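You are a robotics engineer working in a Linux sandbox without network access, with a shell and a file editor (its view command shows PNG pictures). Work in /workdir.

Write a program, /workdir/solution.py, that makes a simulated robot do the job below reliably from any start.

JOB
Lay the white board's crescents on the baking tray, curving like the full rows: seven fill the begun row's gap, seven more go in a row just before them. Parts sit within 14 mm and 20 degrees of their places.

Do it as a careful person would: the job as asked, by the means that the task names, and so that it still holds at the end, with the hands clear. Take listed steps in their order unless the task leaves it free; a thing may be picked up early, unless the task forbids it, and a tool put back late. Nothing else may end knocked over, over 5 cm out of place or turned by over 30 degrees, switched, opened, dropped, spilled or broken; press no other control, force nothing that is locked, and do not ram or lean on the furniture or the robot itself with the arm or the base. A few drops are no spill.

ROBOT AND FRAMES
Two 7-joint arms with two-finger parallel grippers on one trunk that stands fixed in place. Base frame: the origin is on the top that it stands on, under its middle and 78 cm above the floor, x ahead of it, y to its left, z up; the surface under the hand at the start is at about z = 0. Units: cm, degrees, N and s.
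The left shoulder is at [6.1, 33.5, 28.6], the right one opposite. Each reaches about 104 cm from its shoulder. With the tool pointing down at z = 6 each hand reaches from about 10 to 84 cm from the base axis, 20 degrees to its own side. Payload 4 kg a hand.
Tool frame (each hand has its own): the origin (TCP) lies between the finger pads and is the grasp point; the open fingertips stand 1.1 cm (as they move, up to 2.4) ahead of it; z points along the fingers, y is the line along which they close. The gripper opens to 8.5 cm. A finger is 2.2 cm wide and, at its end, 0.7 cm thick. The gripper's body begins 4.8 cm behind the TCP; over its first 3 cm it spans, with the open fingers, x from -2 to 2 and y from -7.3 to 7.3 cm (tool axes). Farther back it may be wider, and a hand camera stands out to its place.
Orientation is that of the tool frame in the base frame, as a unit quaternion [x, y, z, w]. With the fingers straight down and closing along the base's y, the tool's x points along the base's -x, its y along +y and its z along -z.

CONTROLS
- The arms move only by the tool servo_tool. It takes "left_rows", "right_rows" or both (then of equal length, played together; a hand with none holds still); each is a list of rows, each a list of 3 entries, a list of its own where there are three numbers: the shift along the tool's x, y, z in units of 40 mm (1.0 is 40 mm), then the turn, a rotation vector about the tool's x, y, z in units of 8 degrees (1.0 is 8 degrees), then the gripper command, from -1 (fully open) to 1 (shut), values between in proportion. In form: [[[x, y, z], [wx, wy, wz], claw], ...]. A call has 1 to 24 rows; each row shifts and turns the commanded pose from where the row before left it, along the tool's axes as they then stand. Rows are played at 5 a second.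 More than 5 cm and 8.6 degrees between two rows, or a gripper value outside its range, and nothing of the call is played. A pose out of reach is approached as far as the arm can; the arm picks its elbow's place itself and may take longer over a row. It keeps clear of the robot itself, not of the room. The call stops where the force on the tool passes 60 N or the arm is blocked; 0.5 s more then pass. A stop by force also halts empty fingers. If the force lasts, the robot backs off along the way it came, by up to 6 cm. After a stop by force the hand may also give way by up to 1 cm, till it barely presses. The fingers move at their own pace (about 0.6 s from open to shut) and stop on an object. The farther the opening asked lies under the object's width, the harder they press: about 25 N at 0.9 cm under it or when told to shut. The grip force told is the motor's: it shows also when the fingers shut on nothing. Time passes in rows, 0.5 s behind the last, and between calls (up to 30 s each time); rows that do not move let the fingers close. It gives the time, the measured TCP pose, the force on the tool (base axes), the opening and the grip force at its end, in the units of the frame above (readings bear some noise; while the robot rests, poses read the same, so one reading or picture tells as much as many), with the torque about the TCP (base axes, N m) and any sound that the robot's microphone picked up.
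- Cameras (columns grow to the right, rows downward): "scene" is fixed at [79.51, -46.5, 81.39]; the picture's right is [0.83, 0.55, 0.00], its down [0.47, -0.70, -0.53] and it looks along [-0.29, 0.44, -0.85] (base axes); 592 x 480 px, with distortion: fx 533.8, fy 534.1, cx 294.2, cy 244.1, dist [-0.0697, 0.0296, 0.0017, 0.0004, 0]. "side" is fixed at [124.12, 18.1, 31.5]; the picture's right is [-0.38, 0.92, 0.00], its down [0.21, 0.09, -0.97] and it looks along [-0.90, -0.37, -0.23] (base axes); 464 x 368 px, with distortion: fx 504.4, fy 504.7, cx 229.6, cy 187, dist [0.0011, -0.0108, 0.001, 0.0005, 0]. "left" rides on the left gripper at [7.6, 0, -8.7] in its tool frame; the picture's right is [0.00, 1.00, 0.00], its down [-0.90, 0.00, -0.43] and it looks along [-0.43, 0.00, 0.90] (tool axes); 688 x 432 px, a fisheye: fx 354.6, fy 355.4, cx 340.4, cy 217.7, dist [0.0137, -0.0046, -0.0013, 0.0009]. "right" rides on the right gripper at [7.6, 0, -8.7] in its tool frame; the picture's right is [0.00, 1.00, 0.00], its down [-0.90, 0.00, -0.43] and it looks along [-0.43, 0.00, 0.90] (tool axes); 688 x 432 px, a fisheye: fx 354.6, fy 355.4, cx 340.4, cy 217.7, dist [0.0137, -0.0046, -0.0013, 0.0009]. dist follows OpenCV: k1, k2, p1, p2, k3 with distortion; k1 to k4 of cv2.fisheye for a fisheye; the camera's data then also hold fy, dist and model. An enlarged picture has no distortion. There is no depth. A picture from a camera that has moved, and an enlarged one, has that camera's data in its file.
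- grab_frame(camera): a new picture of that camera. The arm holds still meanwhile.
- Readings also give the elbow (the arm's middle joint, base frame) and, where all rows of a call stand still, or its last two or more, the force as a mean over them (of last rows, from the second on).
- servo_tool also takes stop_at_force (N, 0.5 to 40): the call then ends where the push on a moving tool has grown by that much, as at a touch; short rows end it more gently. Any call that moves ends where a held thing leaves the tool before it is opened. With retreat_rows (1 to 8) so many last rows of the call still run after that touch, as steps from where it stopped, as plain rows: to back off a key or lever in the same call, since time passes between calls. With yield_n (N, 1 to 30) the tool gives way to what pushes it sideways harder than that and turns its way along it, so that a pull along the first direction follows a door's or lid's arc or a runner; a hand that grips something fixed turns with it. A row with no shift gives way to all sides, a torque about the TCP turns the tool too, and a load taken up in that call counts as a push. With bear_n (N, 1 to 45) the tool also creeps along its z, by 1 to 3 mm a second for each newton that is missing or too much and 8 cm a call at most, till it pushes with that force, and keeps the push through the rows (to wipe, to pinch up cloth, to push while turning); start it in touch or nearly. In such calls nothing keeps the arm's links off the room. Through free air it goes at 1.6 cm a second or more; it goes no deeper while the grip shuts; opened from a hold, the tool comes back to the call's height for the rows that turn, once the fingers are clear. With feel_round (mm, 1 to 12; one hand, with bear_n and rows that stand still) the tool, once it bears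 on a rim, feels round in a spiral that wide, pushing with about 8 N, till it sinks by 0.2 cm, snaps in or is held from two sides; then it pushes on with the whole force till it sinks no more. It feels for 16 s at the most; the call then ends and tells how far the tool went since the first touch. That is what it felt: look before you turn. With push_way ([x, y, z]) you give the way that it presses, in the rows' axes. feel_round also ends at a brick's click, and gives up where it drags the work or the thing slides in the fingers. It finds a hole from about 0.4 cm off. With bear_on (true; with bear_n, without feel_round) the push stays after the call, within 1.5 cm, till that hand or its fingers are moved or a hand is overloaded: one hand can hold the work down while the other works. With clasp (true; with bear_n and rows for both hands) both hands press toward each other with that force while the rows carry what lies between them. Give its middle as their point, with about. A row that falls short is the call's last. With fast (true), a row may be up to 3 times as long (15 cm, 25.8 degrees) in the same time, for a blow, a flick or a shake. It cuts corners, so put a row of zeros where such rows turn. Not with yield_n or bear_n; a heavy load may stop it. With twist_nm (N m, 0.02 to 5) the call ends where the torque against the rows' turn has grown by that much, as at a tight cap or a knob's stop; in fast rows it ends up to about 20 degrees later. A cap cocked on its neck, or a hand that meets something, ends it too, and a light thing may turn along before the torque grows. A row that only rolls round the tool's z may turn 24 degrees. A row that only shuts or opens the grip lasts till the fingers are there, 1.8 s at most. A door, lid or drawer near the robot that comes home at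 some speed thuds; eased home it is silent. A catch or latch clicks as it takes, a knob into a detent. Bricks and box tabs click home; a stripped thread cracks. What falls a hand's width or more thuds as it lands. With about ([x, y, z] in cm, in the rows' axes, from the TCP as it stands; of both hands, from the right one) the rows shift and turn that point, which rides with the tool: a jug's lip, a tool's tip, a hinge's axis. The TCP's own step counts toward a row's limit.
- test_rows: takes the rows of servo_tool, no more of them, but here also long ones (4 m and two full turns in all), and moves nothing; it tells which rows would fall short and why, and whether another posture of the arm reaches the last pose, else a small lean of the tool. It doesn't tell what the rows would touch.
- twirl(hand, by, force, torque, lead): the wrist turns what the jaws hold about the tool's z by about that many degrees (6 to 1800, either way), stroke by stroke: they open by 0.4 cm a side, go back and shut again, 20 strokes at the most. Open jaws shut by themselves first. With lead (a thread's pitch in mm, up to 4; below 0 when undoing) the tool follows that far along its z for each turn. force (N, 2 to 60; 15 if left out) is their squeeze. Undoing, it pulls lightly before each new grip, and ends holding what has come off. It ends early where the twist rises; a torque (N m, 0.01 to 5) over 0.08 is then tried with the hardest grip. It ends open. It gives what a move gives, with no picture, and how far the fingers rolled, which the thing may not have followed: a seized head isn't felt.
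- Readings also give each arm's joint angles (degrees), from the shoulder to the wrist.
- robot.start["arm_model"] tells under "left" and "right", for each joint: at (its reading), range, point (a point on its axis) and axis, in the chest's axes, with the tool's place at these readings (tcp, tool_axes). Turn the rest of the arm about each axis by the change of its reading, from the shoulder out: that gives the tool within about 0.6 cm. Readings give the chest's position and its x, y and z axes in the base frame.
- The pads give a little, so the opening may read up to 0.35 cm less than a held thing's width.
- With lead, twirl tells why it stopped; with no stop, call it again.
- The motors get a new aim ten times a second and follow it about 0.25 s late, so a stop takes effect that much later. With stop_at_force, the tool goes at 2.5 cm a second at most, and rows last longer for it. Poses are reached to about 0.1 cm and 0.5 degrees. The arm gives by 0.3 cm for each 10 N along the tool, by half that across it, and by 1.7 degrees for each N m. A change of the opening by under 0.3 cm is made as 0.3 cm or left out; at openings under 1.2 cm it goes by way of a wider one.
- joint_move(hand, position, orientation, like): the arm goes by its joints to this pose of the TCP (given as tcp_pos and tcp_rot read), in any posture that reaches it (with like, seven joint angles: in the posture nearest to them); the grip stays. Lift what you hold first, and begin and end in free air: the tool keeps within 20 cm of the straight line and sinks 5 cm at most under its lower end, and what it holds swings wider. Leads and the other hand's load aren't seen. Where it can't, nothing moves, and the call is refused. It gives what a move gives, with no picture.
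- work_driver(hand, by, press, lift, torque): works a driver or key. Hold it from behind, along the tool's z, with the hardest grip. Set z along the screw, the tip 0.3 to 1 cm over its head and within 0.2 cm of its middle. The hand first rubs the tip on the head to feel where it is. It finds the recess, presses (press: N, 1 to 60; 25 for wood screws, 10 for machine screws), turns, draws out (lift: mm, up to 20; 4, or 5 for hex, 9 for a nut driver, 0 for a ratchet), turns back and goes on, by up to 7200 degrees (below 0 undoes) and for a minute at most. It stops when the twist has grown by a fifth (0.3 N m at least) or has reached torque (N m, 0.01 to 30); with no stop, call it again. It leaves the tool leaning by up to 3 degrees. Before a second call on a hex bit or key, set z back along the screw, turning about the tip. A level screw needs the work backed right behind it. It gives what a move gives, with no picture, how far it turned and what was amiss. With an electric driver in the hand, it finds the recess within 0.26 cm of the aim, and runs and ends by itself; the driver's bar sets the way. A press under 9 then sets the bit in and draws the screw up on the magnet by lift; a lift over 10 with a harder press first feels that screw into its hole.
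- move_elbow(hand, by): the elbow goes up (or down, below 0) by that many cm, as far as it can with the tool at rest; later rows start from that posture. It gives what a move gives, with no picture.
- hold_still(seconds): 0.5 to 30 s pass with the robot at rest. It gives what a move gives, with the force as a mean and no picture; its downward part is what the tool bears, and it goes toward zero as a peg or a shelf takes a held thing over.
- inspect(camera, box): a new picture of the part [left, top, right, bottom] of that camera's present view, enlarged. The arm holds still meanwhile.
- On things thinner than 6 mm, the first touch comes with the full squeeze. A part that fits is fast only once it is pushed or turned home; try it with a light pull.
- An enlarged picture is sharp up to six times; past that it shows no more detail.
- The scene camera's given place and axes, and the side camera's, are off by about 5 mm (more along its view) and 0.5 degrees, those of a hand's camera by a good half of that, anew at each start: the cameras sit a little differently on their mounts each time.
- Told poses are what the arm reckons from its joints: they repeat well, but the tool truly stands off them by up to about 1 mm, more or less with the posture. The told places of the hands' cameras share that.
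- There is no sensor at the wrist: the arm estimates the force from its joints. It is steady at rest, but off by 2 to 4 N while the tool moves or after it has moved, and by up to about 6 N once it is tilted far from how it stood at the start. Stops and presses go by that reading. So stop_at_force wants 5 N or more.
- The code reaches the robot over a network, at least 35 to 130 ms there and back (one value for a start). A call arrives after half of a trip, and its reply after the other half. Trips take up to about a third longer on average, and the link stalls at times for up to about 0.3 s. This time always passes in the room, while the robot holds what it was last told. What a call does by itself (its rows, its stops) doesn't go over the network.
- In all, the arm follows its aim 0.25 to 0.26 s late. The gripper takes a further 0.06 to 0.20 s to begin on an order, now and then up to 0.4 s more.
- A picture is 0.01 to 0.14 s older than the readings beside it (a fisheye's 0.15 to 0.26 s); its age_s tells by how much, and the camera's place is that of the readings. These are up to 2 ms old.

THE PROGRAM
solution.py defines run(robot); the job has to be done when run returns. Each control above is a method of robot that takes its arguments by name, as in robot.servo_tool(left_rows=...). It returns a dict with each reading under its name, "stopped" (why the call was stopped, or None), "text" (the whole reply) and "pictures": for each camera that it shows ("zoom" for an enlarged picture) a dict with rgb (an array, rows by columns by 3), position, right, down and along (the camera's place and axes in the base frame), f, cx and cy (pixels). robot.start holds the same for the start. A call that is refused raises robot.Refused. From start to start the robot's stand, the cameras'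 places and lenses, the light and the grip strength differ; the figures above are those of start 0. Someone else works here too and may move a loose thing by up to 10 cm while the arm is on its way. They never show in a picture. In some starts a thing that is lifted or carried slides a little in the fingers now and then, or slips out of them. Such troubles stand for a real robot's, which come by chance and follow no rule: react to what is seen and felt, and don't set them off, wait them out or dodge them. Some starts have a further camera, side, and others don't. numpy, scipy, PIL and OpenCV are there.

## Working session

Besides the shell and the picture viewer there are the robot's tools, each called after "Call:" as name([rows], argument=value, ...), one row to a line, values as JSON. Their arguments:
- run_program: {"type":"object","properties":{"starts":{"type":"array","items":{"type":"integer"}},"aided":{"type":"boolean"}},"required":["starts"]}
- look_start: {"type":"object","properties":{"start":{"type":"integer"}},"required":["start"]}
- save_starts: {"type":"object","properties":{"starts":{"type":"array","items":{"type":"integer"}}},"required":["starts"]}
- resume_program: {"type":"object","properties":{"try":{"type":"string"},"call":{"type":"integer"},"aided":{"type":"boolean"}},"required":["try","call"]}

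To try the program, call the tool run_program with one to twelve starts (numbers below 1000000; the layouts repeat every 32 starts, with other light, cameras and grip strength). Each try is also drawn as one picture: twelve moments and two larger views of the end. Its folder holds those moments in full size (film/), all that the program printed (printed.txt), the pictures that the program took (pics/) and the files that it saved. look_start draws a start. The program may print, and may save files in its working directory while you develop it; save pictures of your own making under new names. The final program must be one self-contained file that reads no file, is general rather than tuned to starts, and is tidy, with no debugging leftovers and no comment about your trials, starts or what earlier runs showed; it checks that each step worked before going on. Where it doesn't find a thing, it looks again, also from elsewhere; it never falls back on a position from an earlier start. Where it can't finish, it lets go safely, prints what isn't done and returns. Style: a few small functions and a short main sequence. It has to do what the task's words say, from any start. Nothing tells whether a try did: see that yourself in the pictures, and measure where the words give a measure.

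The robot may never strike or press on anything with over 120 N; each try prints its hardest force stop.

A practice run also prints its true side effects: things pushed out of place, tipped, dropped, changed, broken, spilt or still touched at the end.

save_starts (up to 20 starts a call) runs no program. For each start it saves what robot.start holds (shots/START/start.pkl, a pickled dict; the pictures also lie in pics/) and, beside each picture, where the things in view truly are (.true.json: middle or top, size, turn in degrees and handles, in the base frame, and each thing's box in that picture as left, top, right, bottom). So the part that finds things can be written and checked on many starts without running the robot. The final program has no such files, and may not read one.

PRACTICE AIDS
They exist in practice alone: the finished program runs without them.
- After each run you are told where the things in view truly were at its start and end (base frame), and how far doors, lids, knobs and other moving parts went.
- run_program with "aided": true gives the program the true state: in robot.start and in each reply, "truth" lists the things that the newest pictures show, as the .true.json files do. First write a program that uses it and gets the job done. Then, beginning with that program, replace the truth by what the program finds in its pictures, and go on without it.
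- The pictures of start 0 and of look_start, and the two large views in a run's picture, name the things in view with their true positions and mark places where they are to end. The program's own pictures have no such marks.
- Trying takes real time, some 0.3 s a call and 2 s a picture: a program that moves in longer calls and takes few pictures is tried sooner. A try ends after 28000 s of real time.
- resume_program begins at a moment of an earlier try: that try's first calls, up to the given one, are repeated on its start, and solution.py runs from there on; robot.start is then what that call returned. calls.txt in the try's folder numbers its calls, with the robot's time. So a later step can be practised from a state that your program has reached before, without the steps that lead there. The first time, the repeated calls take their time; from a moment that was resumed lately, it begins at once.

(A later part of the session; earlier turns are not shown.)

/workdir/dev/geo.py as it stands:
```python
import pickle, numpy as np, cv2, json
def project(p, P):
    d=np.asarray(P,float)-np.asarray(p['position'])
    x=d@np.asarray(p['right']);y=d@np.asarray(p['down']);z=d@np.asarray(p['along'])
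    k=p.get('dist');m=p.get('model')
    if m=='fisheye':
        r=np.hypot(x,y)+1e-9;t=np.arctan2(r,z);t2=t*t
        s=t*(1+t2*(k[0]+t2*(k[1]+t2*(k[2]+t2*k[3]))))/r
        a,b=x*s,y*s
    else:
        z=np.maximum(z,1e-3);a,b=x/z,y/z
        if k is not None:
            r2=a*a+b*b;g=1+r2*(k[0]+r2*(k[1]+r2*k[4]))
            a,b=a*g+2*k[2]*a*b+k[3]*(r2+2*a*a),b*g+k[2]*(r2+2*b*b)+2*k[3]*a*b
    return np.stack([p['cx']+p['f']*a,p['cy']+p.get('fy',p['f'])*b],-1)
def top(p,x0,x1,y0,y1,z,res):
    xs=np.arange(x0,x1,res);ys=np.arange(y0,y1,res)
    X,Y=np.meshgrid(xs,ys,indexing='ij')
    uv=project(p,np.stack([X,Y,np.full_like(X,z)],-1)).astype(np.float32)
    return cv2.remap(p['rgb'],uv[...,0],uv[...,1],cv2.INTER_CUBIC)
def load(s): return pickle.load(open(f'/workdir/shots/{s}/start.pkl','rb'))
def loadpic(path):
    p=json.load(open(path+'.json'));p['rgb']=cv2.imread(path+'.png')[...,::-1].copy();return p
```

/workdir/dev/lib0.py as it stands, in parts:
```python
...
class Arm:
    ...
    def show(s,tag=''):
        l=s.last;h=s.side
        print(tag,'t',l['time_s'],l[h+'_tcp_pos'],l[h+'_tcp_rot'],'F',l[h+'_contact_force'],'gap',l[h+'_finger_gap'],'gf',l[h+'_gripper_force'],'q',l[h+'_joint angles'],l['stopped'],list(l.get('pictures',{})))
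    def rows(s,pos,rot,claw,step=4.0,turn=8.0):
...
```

Call:
run_program(starts=[0])

```text
start 0: the program ran to its end; ended at 58 s after 80 calls; force stops 0; side effects: none; picture: runs/007_start0/film.png
truly, at the start (base frame, cm): shaped crescent middle [63.9, -26.8, 1.4], turned 38.0 degrees; shaped crescent middle [63.5, -19.8, 1.4], turned 138.0 degrees; shaped crescent middle [63.5, -13.4, 1.4], turned 150.0 degrees; shaped crescent middle [63.5, -6.6, 1.4], turned 42.0 degrees; shaped crescent middle [63.7, -0.2, 1.4], turned 42.0 degrees; shaped crescent middle [69.0, -26.8, 1.4], turned 46.0 degrees; shaped crescent middle [69.0, -20.0, 1.4], turned 143.0 degrees; shaped crescent middle [68.9, -13.6, 1.4], turned 52.0 degrees; shaped crescent middle [69.0, -6.8, 1.4], turned 150.0 degrees; shaped crescent middle [69.1, 0.1, 1.4], turned 52.0 degrees; shaped crescent middle [74.6, -22.9, 1.4], turned 122.0 degrees; shaped crescent middle [74.7, -16.8, 1.4], turned 146.0 degrees; shaped crescent middle [74.3, -9.7, 1.4], turned 69.0 degrees; shaped crescent middle [74.6, -3.1, 1.4], turned 144.0 degrees; mixer speed slider middle [41.2, 10.5, 15.4], slid to 0.0 (shut 0.0, open 2.4); hand mixer middle [44.1, 10.8, 7.5], turned 94.0 degrees
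truly, at the end (base frame, cm): shaped crescent middle [63.9, -26.8, 1.4], turned 38.0 degrees; shaped crescent middle [63.5, -19.8, 1.4], turned 138.0 degrees; shaped crescent middle [63.5, -13.4, 1.4], turned 150.0 degrees; shaped crescent middle [63.5, -6.6, 1.4], turned 42.0 degrees; shaped crescent middle [63.7, -0.2, 1.4], turned 42.0 degrees; shaped crescent middle [69.0, -26.8, 1.4], turned 46.0 degrees; shaped crescent middle [69.0, -20.0, 1.4], turned 143.0 degrees; shaped crescent middle [68.9, -13.6, 1.4], turned 52.0 degrees; shaped crescent middle [69.0, -6.8, 1.4], turned 150.0 degrees; shaped crescent middle [69.1, 0.1, 1.4], turned 52.0 degrees; shaped crescent middle [74.6, -22.9, 1.4], turned 122.0 degrees; shaped crescent middle [74.7, -16.8, 1.4], turned 146.0 degrees; shaped crescent middle [74.3, -9.7, 1.4], turned 69.0 degrees; shaped crescent middle [74.6, -3.1, 1.4], turned 144.0 degrees; dough crescent middle [55.0, -28.5, 0.9]; dough crescent middle [57.0, -32.1, 0.8]
truly, parts that move: mixer speed slider slides from 0 (shut) to 24 (open) mm: 0 at the start, 0 to 0 on the way, 0 at the end
27.6 [52.65, -15.41, 13.98] [0.259, 0.966, 0.001, 0.001] F [-0.2, 0.7, -1.3] gap 8.51 gf 0.1 q [-11.8, 49.9, -60.0, 88.9, 45.5, 68.2, 93.0] None []
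go [ 64. -17.   6.] t 28.9 [63.97, -16.95, 5.93] [0.258, 0.966, 0.0, -0.002] F [1.1, 0.6, -0.5] gap 8.51 gf 0.0 q [-7.3, 65.1, -54.4, 67.8, 51.1, 70.8, 104.6] None []
go [ 64. -17.   6.] t 31.0 [64.04, -17.01, 6.04] [0.574, 0.819, -0.001, 0.0] F [-0.1, 0.3, -0.4] gap 8.51 gf 0.1 q [-4.7, 61.8, -46.0, 68.0, 43.5, 67.1, 68.2] None []
go [ 64. -17.   6.] t 32.8 [64.05, -17.07, 6.04] [0.821, 0.571, 0.0, -0.001] F [-0.4, -0.1, -1.7] gap 8.51 gf 0.1 q [-1.9, 59.3, -38.1, 68.1, 36.1, 64.2, 32.1] None []
go [ 64. -17.   6.] t 34.7 [63.93, -16.94, 6.0] [0.965, 0.261, 0.0, 0.001] F [-0.2, -0.1, -0.7] gap 8.51 gf 0.0 q [1.4, 57.0, -30.1, 68.8, 28.7, 61.3, -3.3] None []
go [ 64. -17.   6.] t 37.0 [63.94, -16.97, 5.96] [0.996, -0.087, 0.002, -0.001] F [-0.2, -0.6, -1.0] gap 8.51 gf 0.1 q [5.2, 55.2, -21.4, 69.3, 20.5, 58.9, -38.6] None []
go [ 64. -17.   6.] t 39.2 [64.05, -17.0, 6.0] [0.907, -0.421, 0.0, 0.001] F [-0.2, -0.5, -1.2] gap 8.51 gf 0.1 q [10.0, 54.0, -11.0, 68.8, 10.6, 58.3, -71.9] None []
go [ 64. -17.   6.] t 41.2 [63.95, -17.03, 6.01] [-0.705, 0.709, -0.001, 0.0] F [0.1, 0.6, -1.2] gap 8.51 gf 0.0 q [14.4, 53.0, -1.8, 69.6, 1.8, 57.2, -106.7] None []
go [ 64. -11.  10.] t 42.6 [63.97, -10.98, 10.06] [0.71, -0.705, -0.001, 0.0] F [1.0, 0.4, -0.4] gap 8.51 gf 0.1 q [20.0, 52.7, -1.3, 62.0, 1.0, 65.4, -110.9] None []
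go [ 58. -17.  10.] t 45.8 [58.02, -17.06, 9.95] [1.0, 0.001, 0.001, 0.002] F [0.2, -1.3, -2.3] gap 8.51 gf 0.0 q [3.9, 45.9, -23.5, 81.7, 20.3, 56.5, -32.2] None []
go [ 64. -23.  10.] t 48.9 [64.03, -23.04, 9.8] [0.708, 0.706, 0.001, -0.001] F [1.3, -0.4, -0.8] gap 8.51 gf 0.0 q [-11.1, 57.0, -45.5, 70.0, 39.8, 68.5, 54.9] None []
go [ 64. -10.   5.] t 50.5 [63.94, -9.91, 5.08] [0.71, 0.705, -0.001, 0.0] F [-0.7, -0.2, -1.3] gap 8.51 gf 0.0 q [4.8, 63.5, -41.5, 62.2, 40.0, 67.5, 45.5] None []
go [ 70.06 -13.5    5.  ] t 52.7 [70.12, -13.45, 4.94] [0.966, 0.258, -0.003, -0.004] F [0.2, -0.2, -0.8] gap 8.51 gf 0.0 q [6.9, 67.3, -30.7, 46.1, 29.1, 72.5, 0.5] None []
go [ 70.06 -20.5    5.  ] t 55.0 [70.14, -20.57, 5.05] [0.967, -0.256, 0.002, 0.0] F [0.2, 0.6, -0.7] gap 8.51 gf 0.1 q [3.5, 62.5, -19.8, 53.5, 19.3, 66.6, -50.5] None []
go [ 64. -24.   5.] t 57.5 [64.01, -24.0, 5.03] [-0.706, 0.708, -0.001, 0.002] F [1.0, 1.2, -2.2] gap 8.51 gf 0.1 q [5.3, 52.4, -6.6, 73.8, 6.4, 53.9, -103.2] None []
```

```bash
cd /workdir; d=runs/007_start0; cut -c1-75 $d/printed.txt | head -22; python3 - <<'E'
import cv2,numpy as np,glob
f=sorted(glob.glob('runs/007_start0/pics/*zoom.png'));print(len(f))
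ims=[cv2.resize(cv2.imread(x),(200,200),interpolation=cv2.INTER_AREA) for x in f]
while len(ims)%8: ims.append(ims[0]*0)
cv2.imwrite('dev/t.png',np.vstack([np.hstack(ims[i:i+8]) for i in range(0,len(ims),8)]))
E
```

```text
go [35 35 35] t 4.5 [35.06, 35.05, 35.0] [0.0, 1.0, 0.0, 0.001] F [-1.9, 0.
go [ 55 -15  14] t 6.6 [54.96, -15.03, 13.99] [0.259, 0.966, 0.0, 0.001] F 
rel t 7.8 [54.2, -10.79, 10.98] [0.357, 0.934, -0.001, 0.0] F [-1.0, 0.5, -
rel t 8.9 [54.67, -15.07, 14.03] [0.26, 0.966, 0.001, 0.001] F [-0.6, 0.2, 
rel t 10.1 [53.92, -10.87, 10.97] [0.359, 0.933, -0.002, -0.001] F [-0.9, -
rel t 11.2 [54.39, -15.11, 14.02] [0.259, 0.966, 0.002, 0.002] F [0.3, -0.6
rel t 12.4 [53.58, -10.93, 10.98] [0.357, 0.934, -0.001, 0.001] F [-0.5, 0.
rel t 13.5 [54.06, -15.14, 13.99] [0.26, 0.965, 0.001, 0.001] F [0.7, 0.0, 
rel t 14.7 [53.32, -10.98, 11.04] [0.358, 0.934, -0.002, 0.001] F [0.1, -0.
rel t 15.8 [53.86, -15.22, 14.02] [0.259, 0.966, 0.001, 0.003] F [1.0, -0.1
rel t 17.2 [52.99, -11.04, 10.98] [0.358, 0.934, -0.002, 0.0] F [0.6, 0.7, 
rel t 18.3 [53.55, -15.3, 14.04] [0.258, 0.966, 0.0, 0.002] F [0.1, -0.9, -
rel t 19.5 [52.75, -11.12, 10.95] [0.358, 0.934, -0.002, 0.0] F [-0.2, 0.8,
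rel t 20.6 [53.24, -15.27, 14.01] [0.259, 0.966, 0.002, 0.0] F [-0.4, 0.9, 
rel t 21.8 [52.39, -11.16, 10.95] [0.36, 0.933, -0.001, -0.001] F [0.7, -0.
rel t 22.9 [52.98, -15.39, 13.96] [0.26, 0.966, 0.001, 0.001] F [0.9, 0.7, 
rel t 24.1 [52.13, -11.18, 10.92] [0.359, 0.933, -0.001, 0.001] F [0.1, 1.0
rel t 25.3 [52.68, -15.42, 14.03] [0.259, 0.966, 0.001, 0.001] F [-0.1, 0.2
still t 26.0 [52.65, -15.41, 13.97] [0.259, 0.966, 0.001, 0.001] F [-0.2, 0
still t 26.8 [52.64, -15.41, 13.97] [0.259, 0.966, 0.001, 0.001] F [-0.3, 0
still t 27.6 [52.65, -15.41, 13.98] [0.259, 0.966, 0.001, 0.001] F [-0.2, 0
go [ 64. -17.   6.] t 28.9 [63.97, -16.95, 5.93] [0.258, 0.966, 0.0, -0.002
31
```

View /workdir/dev/t.png

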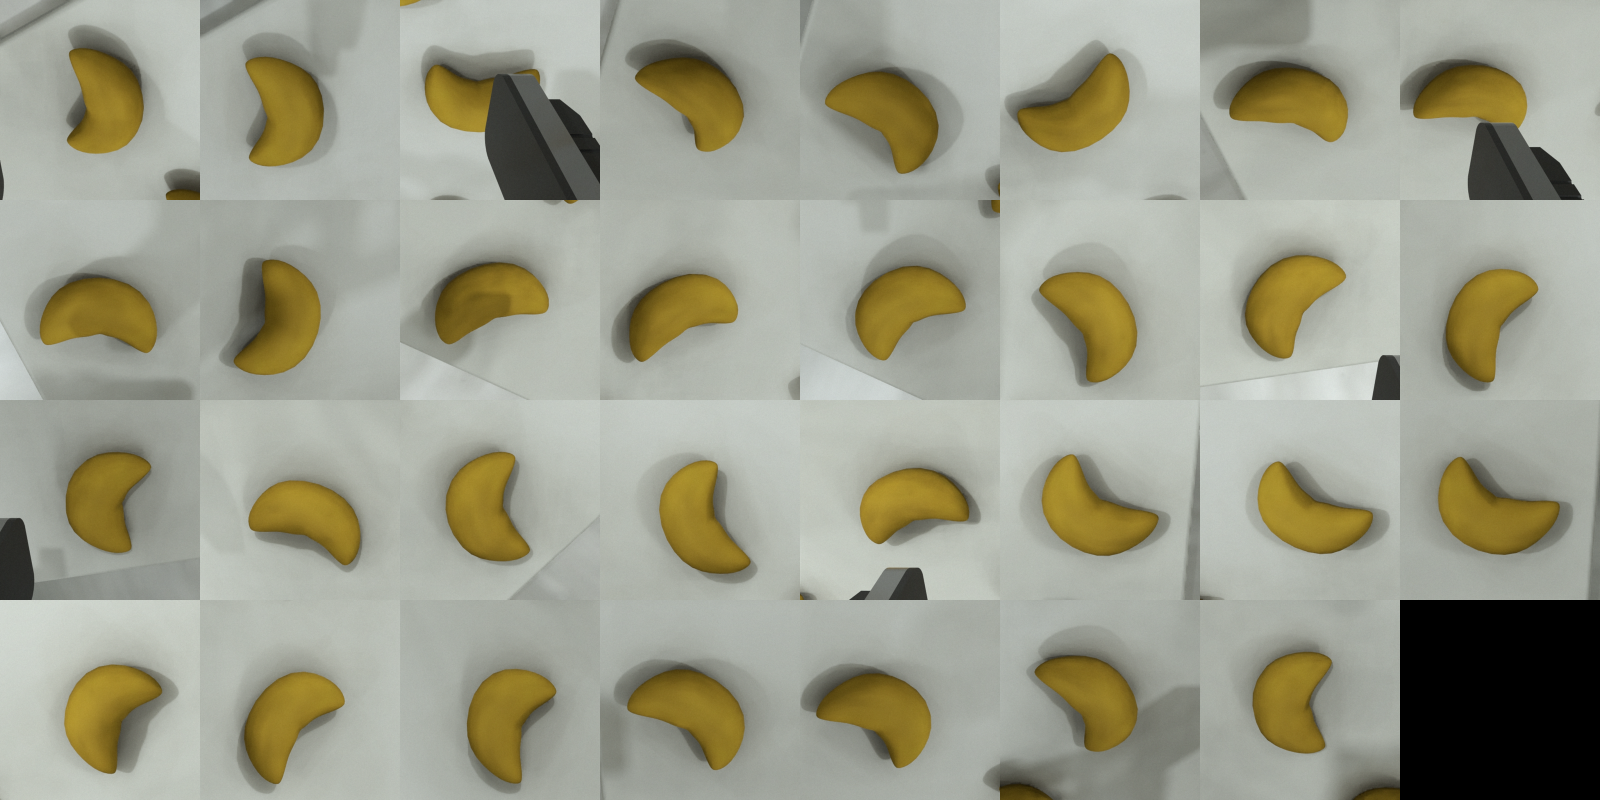

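```bash
cd /workdir; cat > dev/fitshape.py <<'E'
import sys;sys.path.insert(0,'dev')
from geo import *
import glob
from scipy.optimize import least_squares
from scipy.spatial.transform import Rotation as Rot
C=np.array([[63.5,-19.8,1.4,138],[69.0,-20.0,1.4,143],[63.5,-13.4,1.4,150],[68.9,-13.6,1.4,52]])
obs=[]
for i,f in enumerate(sorted(glob.glob('runs/007_start0/pics/*zoom.png'))):
    if i in (2,7): continue
    p=loadpic(f[:-4]);im=cv2.GaussianBlur(p['rgb'].astype(np.float32),(0,0),1.5)
    m=((im[...,0]+im[...,1])/2-im[...,2])/((im[...,0]+im[...,1])/2+10)>0.38
    cs,_=cv2.findContours(m.astype(np.uint8),cv2.RETR_EXTERNAL,cv2.CHAIN_APPROX_NONE)
    c=max(cs,key=cv2.contourArea)[:,0].astype(float)
    k=np.argmin(np.linalg.norm(project(p,C[:,:3])-c.mean(0),axis=1))
    c=c[np.linspace(0,len(c)-1,60).astype(int)]
    d=np.c_[(c[:,0]-p['cx'])/p['f'],(c[:,1]-p['cy'])/p['f'],np.ones(len(c))]
    obs.append((k,np.array(p['position']),np.array([p['right'],p['down'],p['along']]).T,d))
K=7
s=np.linspace(-1,1,K)
# local frame: x along the belly direction, y along the length
init=np.c_[0.35-1.15*s**2,1.45*np.sin(s*1.3)/np.sin(1.3),0*s,0.7-0.5*s**2]
def balls(k):
    t=np.linspace(0,K-1,(K-1)*5+1)
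    return np.stack([np.interp(t,np.arange(K),k[:,j]) for j in range(4)],1)
def res(x):
    kn=x[:4*K].reshape(K,4);zs=x[4*K];cal=x[4*K+1:4*K+7];dp=x[4*K+7:].reshape(4,3)
    B=balls(kn);out=[];S=np.array([1,1,zs])
    for k,pos,A,d in obs:
        o=pos+A@cal[:3];dd=(A@Rot.from_rotvec(cal[3:]).apply(d).T).T
        R=Rot.from_euler('z',C[k,3]-90+dp[k,2],degrees=True)
        o=R.inv().apply(o-C[k,:3]-[dp[k,0],dp[k,1],0])*S;dd=R.inv().apply(dd)*S;dd/=np.linalg.norm(dd,axis=1)[:,None]
        w=B[:,:3]*S-o
        dist=np.sqrt(np.maximum((w*w).sum(1)[None]-(dd@w.T)**2,0))-B[:,3]
        out.append(dist.min(1))
    return np.r_[np.concatenate(out),dp[:,:2].ravel()*1,dp[:,2]*.1,cal[:3]*.05,cal[3:]*3,kn[K//2,2]*5,(kn-init).ravel()*.05]
r=least_squares(res,np.r_[init.ravel(),1.15,np.zeros(6+12)],x_scale='jac',max_nfev=60)
x=r.x;np.set_printoptions(precision=3,suppress=True)
print(x[:4*K].reshape(K,4),x[4*K],x[4*K+1:4*K+4],np.degrees(x[4*K+4:4*K+7]),x[4*K+7:].reshape(4,3),np.sqrt(np.mean(r.fun[:len(obs)*60]**2)),sep='\n')
E
time python3 dev/fitshape.py
```

```text
[[-0.571 -1.378 -0.096  0.302]
 [-0.014 -1.002 -0.035  0.607]
 [ 0.258 -0.584 -0.004  0.758]
 [ 0.337 -0.039 -0.     0.767]
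 [ 0.126  0.52  -0.014  0.774]
 [-0.236  0.954 -0.045  0.598]
 [-0.844  1.326 -0.092  0.279]]
1.0941314802445359
[ 0.239 -0.231 -0.404]
[ 0.07  -0.154 -0.1  ]
[[ 0.009  0.018  0.169]
 [-0.043  0.045 -0.139]
 [ 0.004 -0.039 -0.207]
 [-0.025 -0.037  0.179]]
0.03262582288188549
real	0m5.550s
user	0m9.354s
sys	0m0.192s
```

```bash
cd /workdir; python3 - <<'E'
src=open('dev/fitshape.py').read()
src=src[:src.index('K=7')]
exec(src)
s=np.linspace(-1,1,25)
def balls(k):
    c0,rho,A,r0,r1,pw=k
    return np.c_[c0+rho*(np.cos(A*s)-1),rho*np.sin(A*s),0*s,r0-(r0-r1)*np.abs(s)**pw]
def res(x):
    zs=x[6];cal=x[7:13];dp=x[13:25].reshape(4,3);off=x[25:27]
    B=balls(x[:6]);out=[];S=np.array([1,1,zs])
    for k,pos,A,d in obs:
        o=pos+A@cal[:3];dd=(A@Rot.from_rotvec(cal[3:]).apply(d).T).T
        R=Rot.from_euler('z',C[k,3]-90+dp[k,2]+off[0],degrees=True)
        o=(R.inv().apply(o-C[k,:3]-[dp[k,0],dp[k,1],0])-[0,off[1],0])*S;dd=R.inv().apply(dd)*S;dd/=np.linalg.norm(dd,axis=1)[:,None]
        w=B[:,:3]*S-o
        dist=np.sqrt(np.maximum((w*w).sum(1)[None]-(dd@w.T)**2,0))-B[:,3]
        out.append(dist.min(1))
    return np.r_[np.concatenate(out),dp[:,:2].ravel()*1,dp[:,2]*.1,cal[:3]*.05,cal[3:]*3,FIX*(zs-1)]
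for FIX in (0,100):
  r=least_squares(res,np.r_[.33,1.5,1.25,.76,.2,2,1.1,np.zeros(18),5,0],x_scale='jac',loss='soft_l1',f_scale=.03,max_nfev=80)
  x=r.x;np.set_printoptions(precision=3,suppress=True)
  print(x[:7],x[7:10],np.degrees(x[10:13]),x[25:],np.round([np.sqrt(np.mean(e**2)) for e in r.fun[:len(obs)*60].reshape(-1,60)],3),sep='\n')
E
```

```text
[0.288 1.368 1.343 0.798 0.239 2.067 1.119]
[ 0.255 -0.221 -0.435]
[ 0.049 -0.21  -0.095]
[ 5.593 -0.015]
[0.076 0.045 0.035 0.031 0.035 0.04  0.054 0.041 0.025 0.03  0.018 0.03
 0.058 0.032 0.032 0.026 0.041 0.032 0.04  0.028 0.034 0.03  0.027 0.048
 0.031 0.049 0.034 0.067 0.023]
[0.288 1.369 1.347 0.791 0.233 2.055 1.   ]
[ 0.247 -0.234 -0.441]
[-0.008 -0.18  -0.1  ]
[ 5.586 -0.015]
[0.075 0.044 0.04  0.033 0.034 0.047 0.054 0.041 0.03  0.031 0.018 0.031
 0.055 0.031 0.035 0.025 0.041 0.033 0.039 0.029 0.031 0.031 0.028 0.048
 0.032 0.048 0.034 0.065 0.028]
```

```bash
cd /workdir; python3 - <<'E'
import sys;sys.path.insert(0,'dev')
from geo import *
for s in range(32):
    d=load(s);m=d['arm_model']
    print(s,np.round(d['left_joint angles']).astype(int),np.round(d['right_joint angles']).astype(int),m['left']['point'][1][:2],m['left']['axis'][0][2],m['right']['axis'][0][2],round(m['left']['axis'][6][2]),round(m['right']['axis'][6][2]),d['pictures']['right']['f'],d['pictures']['right']['rgb'].shape[:2],d['pictures']['right'].get('model'))
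E
cat > dev/vision.py <<'E'
import cv2
import numpy as np
from scipy.optimize import least_squares, linear_sum_assignment
from scipy.spatial.transform import Rotation

PIXEL = 0.08
_s = np.linspace(-1, 1, 21)
SPINE = np.c_[1.37 * np.cos(1.35 * _s) - 1.2, 1.37 * np.sin(1.35 * _s)]
GIRTH = 0.79 - 0.56 * _s ** 2


def unit(angle):
    return np.array([np.cos(np.radians(angle)), np.sin(np.radians(angle))])


def bearing(v):
    return np.degrees(np.arctan2(v[1], v[0]))


def wrap(angle):
    return (angle + 180) % 360 - 180


def spine(crescent):
    x, y, z, heading = crescent
    flat = [x, y] + SPINE @ [unit(heading), unit(heading + 90)]
    return np.c_[flat, np.full(len(flat), z)]


def stencil(heading):
    grid = np.moveaxis(np.mgrid[-32:33, -32:33], 0, -1) * PIXEL
    away = (np.linalg.norm(grid[:, :, None] - spine([0, 0, 0, heading])[:, :2], axis=-1) - GIRTH).min(-1)
    body, ring = away < -0.08, (away > 0.18) & (away < 0.5)
    return (body / body.sum() - ring / ring.sum()).astype(np.float32)


HEADINGS = np.arange(0, 360, 15)
STENCILS = [stencil(h) for h in HEADINGS]


class View:
    def __init__(self, picture, mount):
        self.picture = picture
        self.eye, self.axes = self.pose(mount)
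        rgb = cv2.GaussianBlur(picture["rgb"].astype(np.float32), (0, 0), 0.7)
        top, low = rgb.max(-1), rgb.min(-1)
        grey = np.median(rgb[(low > 0.65 * top) & (top > 70) & (top < 240)], axis=0)
        rgb *= grey.mean() / grey
        warm = rgb[..., :2].mean(-1)
        self.yellow = (warm - rgb[..., 2]) / (warm + 12)

    def pose(self, mount):
        axes = np.array([self.picture[k] for k in ("right", "down", "along")]).T
        return self.picture["position"] + axes @ mount[:3], axes @ Rotation.from_rotvec(mount[3:]).as_matrix()

    def sample(self, points):
        p = self.picture
        x, y, z = np.moveaxis((points - self.eye) @ self.axes, -1, 0)
        r = np.hypot(x, y) + 1e-9
        angle = np.arctan2(r, z)
        scale = angle * np.polyval([*p["dist"][::-1], 1], angle ** 2) / r
        cols, rows = p["cx"] + p["f"] * scale * x, p["cy"] + p["fy"] * scale * y
        return cv2.remap(self.yellow, cols.astype(np.float32), rows.astype(np.float32), cv2.INTER_LINEAR)

    def crescents(self, centre, half, z, least=0.6):
        n = int(half / PIXEL)
        grid = np.moveaxis(np.mgrid[-n:n + 1, -n:n + 1], 0, -1) * PIXEL + centre[:2]
        points = np.dstack([grid, np.full(grid.shape[:2], z)])
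        dough = (self.sample(points) > 0.38).astype(np.uint8)
        scores = np.array([cv2.filter2D(dough, cv2.CV_32F, s, borderType=cv2.BORDER_CONSTANT) for s in STENCILS])
        best = scores.max(0)
        peaks = np.argwhere((best > least) & (best == cv2.dilate(best, np.ones((31, 31)))))
        outline = points[cv2.morphologyEx(dough, cv2.MORPH_GRADIENT, np.ones((2, 2))) > 0] - [PIXEL / 2, PIXEL / 2, 0]
        found = []
        for i, j in peaks:
            guess = np.r_[points[i, j], HEADINGS[scores[:, i, j].argmax()]]
            found.append(np.r_[self.fit(guess, outline), best[i, j]])
        return np.reshape(found, (-1, 7))

    def fit(self, guess, outline):
        rays = outline[np.linalg.norm(outline - guess[:3], axis=1) < 2.6] - self.eye
        rays /= np.linalg.norm(rays, axis=1, keepdims=True)

        def miss(p):
            balls = spine([p[0], p[1], guess[2], p[2]]) - self.eye
            return (np.sqrt(np.abs((balls ** 2).sum(1) - (rays @ balls.T) ** 2)) - GIRTH).min(1)

        r = least_squares(miss, guess[[0, 1, 3]], loss="cauchy", f_scale=0.08, x_scale=[1, 1, 50], max_nfev=12)
        x, y, heading = r.x
        inl = np.abs(r.fun) < 0.15
        return np.array([x, y, guess[2], heading, inl.sum() * PIXEL, np.median(r.fun[np.abs(r.fun) < .3])])
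E
cat > dev/tv.py <<'E'
import sys,time;sys.path.insert(0,'dev')
from geo import *
from vision import *
def draw(p,cs,c,half,res=.1,z=1.0):
    im=top(p,c[0]-half,c[0]+half,c[1]-half,c[1]+half,z,res).copy()
    for k in cs:
        q=(spine(k[:4])[:,:2]-[c[0]-half,c[1]-half])/res
        cv2.polylines(im,[q[:,::-1].astype(np.int32)],False,(255,0,0),1)
        if len(k)>4: cv2.putText(im,'%d/%d'%(k[6]*100,k[4]),tuple((q[10,::-1]+[-18,14]).astype(int)),0,.32,(0,0,255))
    return im
if __name__=='__main__':
  ims=[]
  for s,h in [(0,'right'),(8,'right'),(21,'right'),(13,'left')]:
    p=load(s)['pictures'][h];t=time.time()
    v=View(p,np.zeros(6));c=v.eye[:2]+[12,10 if h=='right' else -10]
    cs=v.crescents(c,32,1.0,.5);print(s,len(cs),time.time()-t)
    ims.append(draw(p,cs,c,32,.08))
  cv2.imwrite('dev/t.png',np.vstack([np.hstack(ims[:2]),np.hstack(ims[2:])])[...,::-1])
E
python3 dev/tv.py
```

```text
0 [  8  24 -31  89  13  70 139] [-38  39 -83  90  39  85 134] [6.07, 33.53] -1.0 1.0 -1 1 354.6 (432, 688) fisheye
1 [ 44  21  -2  88   1  72 134] [  58   26   86  107  -27   73 -144] [6.37, 33.39] -1.0 1.0 -1 1 354.6 (432, 688) fisheye
2 [  9  25 -30  92  13  67 138] [-27  31 -64  85  28  82 142] [6.08, 33.53] -1.0 1.0 -1 1 354.6 (432, 688) fisheye
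3 [  1  23 -36  94  14  68 140] [ -7  18 -42  87  12  80 144] [6.01, 33.54] -1.0 1.0 -1 1 354.6 (432, 688) fisheye
4 [  4  23 -37  85  14  76 138] [-42  40 -86  92  40  86 134] [6.04, 33.54] -1.0 1.0 -1 1 354.6 (432, 688) fisheye
5 [ 24  38 -18  51  11  92 142] [  47   31   82  101  -32   76 -138] [6.22, 33.49] -1.0 1.0 -1 1 354.6 (432, 688) fisheye
6 [ -4  20 -43  85  14  81 141] [-40  39 -84  91  39  86 134] [5.96, 33.54] -1.0 1.0 -1 1 354.6 (432, 688) fisheye
7 [  8  25 -32  90  14  69 138] [  22   34   56   84  -28   76 -144] [6.07, 33.53] -1.0 1.0 -1 1 354.6 (432, 688) fisheye
8 [ 38  44   1  41   0  95 143] [113 -36  80 101  35  87 143] [6.33, 33.43] -1.0 1.0 -1 1 354.6 (432, 688) fisheye
9 [  2  23 -38  88  15  74 138] [-42  37 -84  90  37  86 137] [6.02, 33.54] -1.0 1.0 -1 1 354.6 (432, 688) fisheye
10 [ 22  29 -21  83  10  70 136] [  38   26   74   87  -26   86 -144] [6.2, 33.5] -1.0 1.0 -1 1 354.6 (432, 688) fisheye
11 [ 22  37 -19  54  11  91 143] [  31   34   65   82  -30   83 -147] [6.2, 33.5] -1.0 1.0 -1 1 354.6 (432, 688) fisheye
12 [ 14  36 -29  59  16  89 141] [112 -33  80  96  32  91 146] [6.13, 33.52] -1.0 1.0 -1 1 354.6 (432, 688) fisheye
13 [ 33  42  -6  45   4  92 142] [ -10   30   30   82  -15   73 -138] [6.29, 33.45] -1.0 1.0 -1 1 354.6 (432, 688) fisheye
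14 [ 19  25 -22  81   9  76 139] [  13   29   49   83  -22   78 -143] [6.18, 33.51] -1.0 1.0 -1 1 354.6 (432, 688) fisheye
15 [  0  20 -37  84  12  80 142] [-49  38 -83 101  38  77 138] [6.0, 33.54] -1.0 1.0 -1 1 354.6 (432, 688) fisheye
16 [ -6  21 -44  89  15  76 140] [-21  27 -50  90  22  73 148] [5.95, 33.53] -1.0 1.0 -1 1 354.6 (432, 688) fisheye
17 [-39  32 -76  89  32  83 142] [ -6  20 -44  88  14  78 141] [5.66, 33.42] -1.0 1.0 -1 1 354.6 (432, 688) fisheye
18 [ 18  37 -25  57  15  88 141] [-48  41 -91  95  41  87 134] [6.17, 33.51] -1.0 1.0 -1 1 354.6 (432, 688) fisheye
19 [ 18  36 -24  56  13  91 143] [-35  34 -76  85  33  87 139] [6.16, 33.51] -1.0 1.0 -1 1 354.6 (432, 688) fisheye
20 [ 13  44 -44  58  29  89 131] [  30   18   65   90  -17   82 -144] [6.12, 33.52] -1.0 1.0 -1 1 354.6 (432, 688) fisheye
21 [  2  13 -27  87   6  81 151] [-21  39 -58  81  33  78 142] [6.02, 33.54] -1.0 1.0 -1 1 354.6 (432, 688) fisheye
22 [  4  20 -33  80  11  84 142] [-36  29 -73  82  28  88 145] [6.04, 33.54] -1.0 1.0 -1 1 354.6 (432, 688) fisheye
23 [ 57  27  10  80  -5  73 134] [ -15   28   25   84  -12   71 -139] [6.45, 33.29] -1.0 1.0 -1 1 354.6 (432, 688) fisheye
24 [ 31  41  -9  41   6  98 143] [  18   35   60   79  -30   82 -139] [6.28, 33.46] -1.0 1.0 -1 1 354.6 (432, 688) fisheye
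25 [ 20  38 -23  59  14  85 140] [  59   26   90  106  -26   76 -142] [6.19, 33.5] -1.0 1.0 -1 1 354.6 (432, 688) fisheye
26 [ 18  36 -24  56  14  90 142] [  26   27   64   90  -24   78 -140] [6.17, 33.51] -1.0 1.0 -1 1 354.6 (432, 688) fisheye
27 [-34  39 -79  89  39  84 133] [-32  36 -72  90  35  79 136] [5.7, 33.45] -1.0 1.0 -1 1 354.6 (432, 688) fisheye
28 [ -5  20 -40  95  14  70 142] [-34  38 -62  86  34  76 148] [5.95, 33.54] -1.0 1.0 -1 1 354.6 (432, 688) fisheye
29 [ 54  22  11  75  -4  84 136] [   8   23   44   93  -17   71 -141] [6.44, 33.31] -1.0 1.0 -1 1 354.6 (432, 688) fisheye
30 [-24  36 -57  80  30  80 146] [-28  31 -65  84  28  83 143] [5.78, 33.49] -1.0 1.0 -1 1 354.6 (432, 688) fisheye
31 [ -9  20 -42  98  14  67 143] [-28  34 -68  87  32  80 138] [5.92, 33.53] -1.0 1.0 -1 1 354.6 (432, 688) fisheye
0 94 1.7382214069366455
8 105 1.5763719081878662
21 86 1.4989063739776611
13 80 1.393094539642334
```

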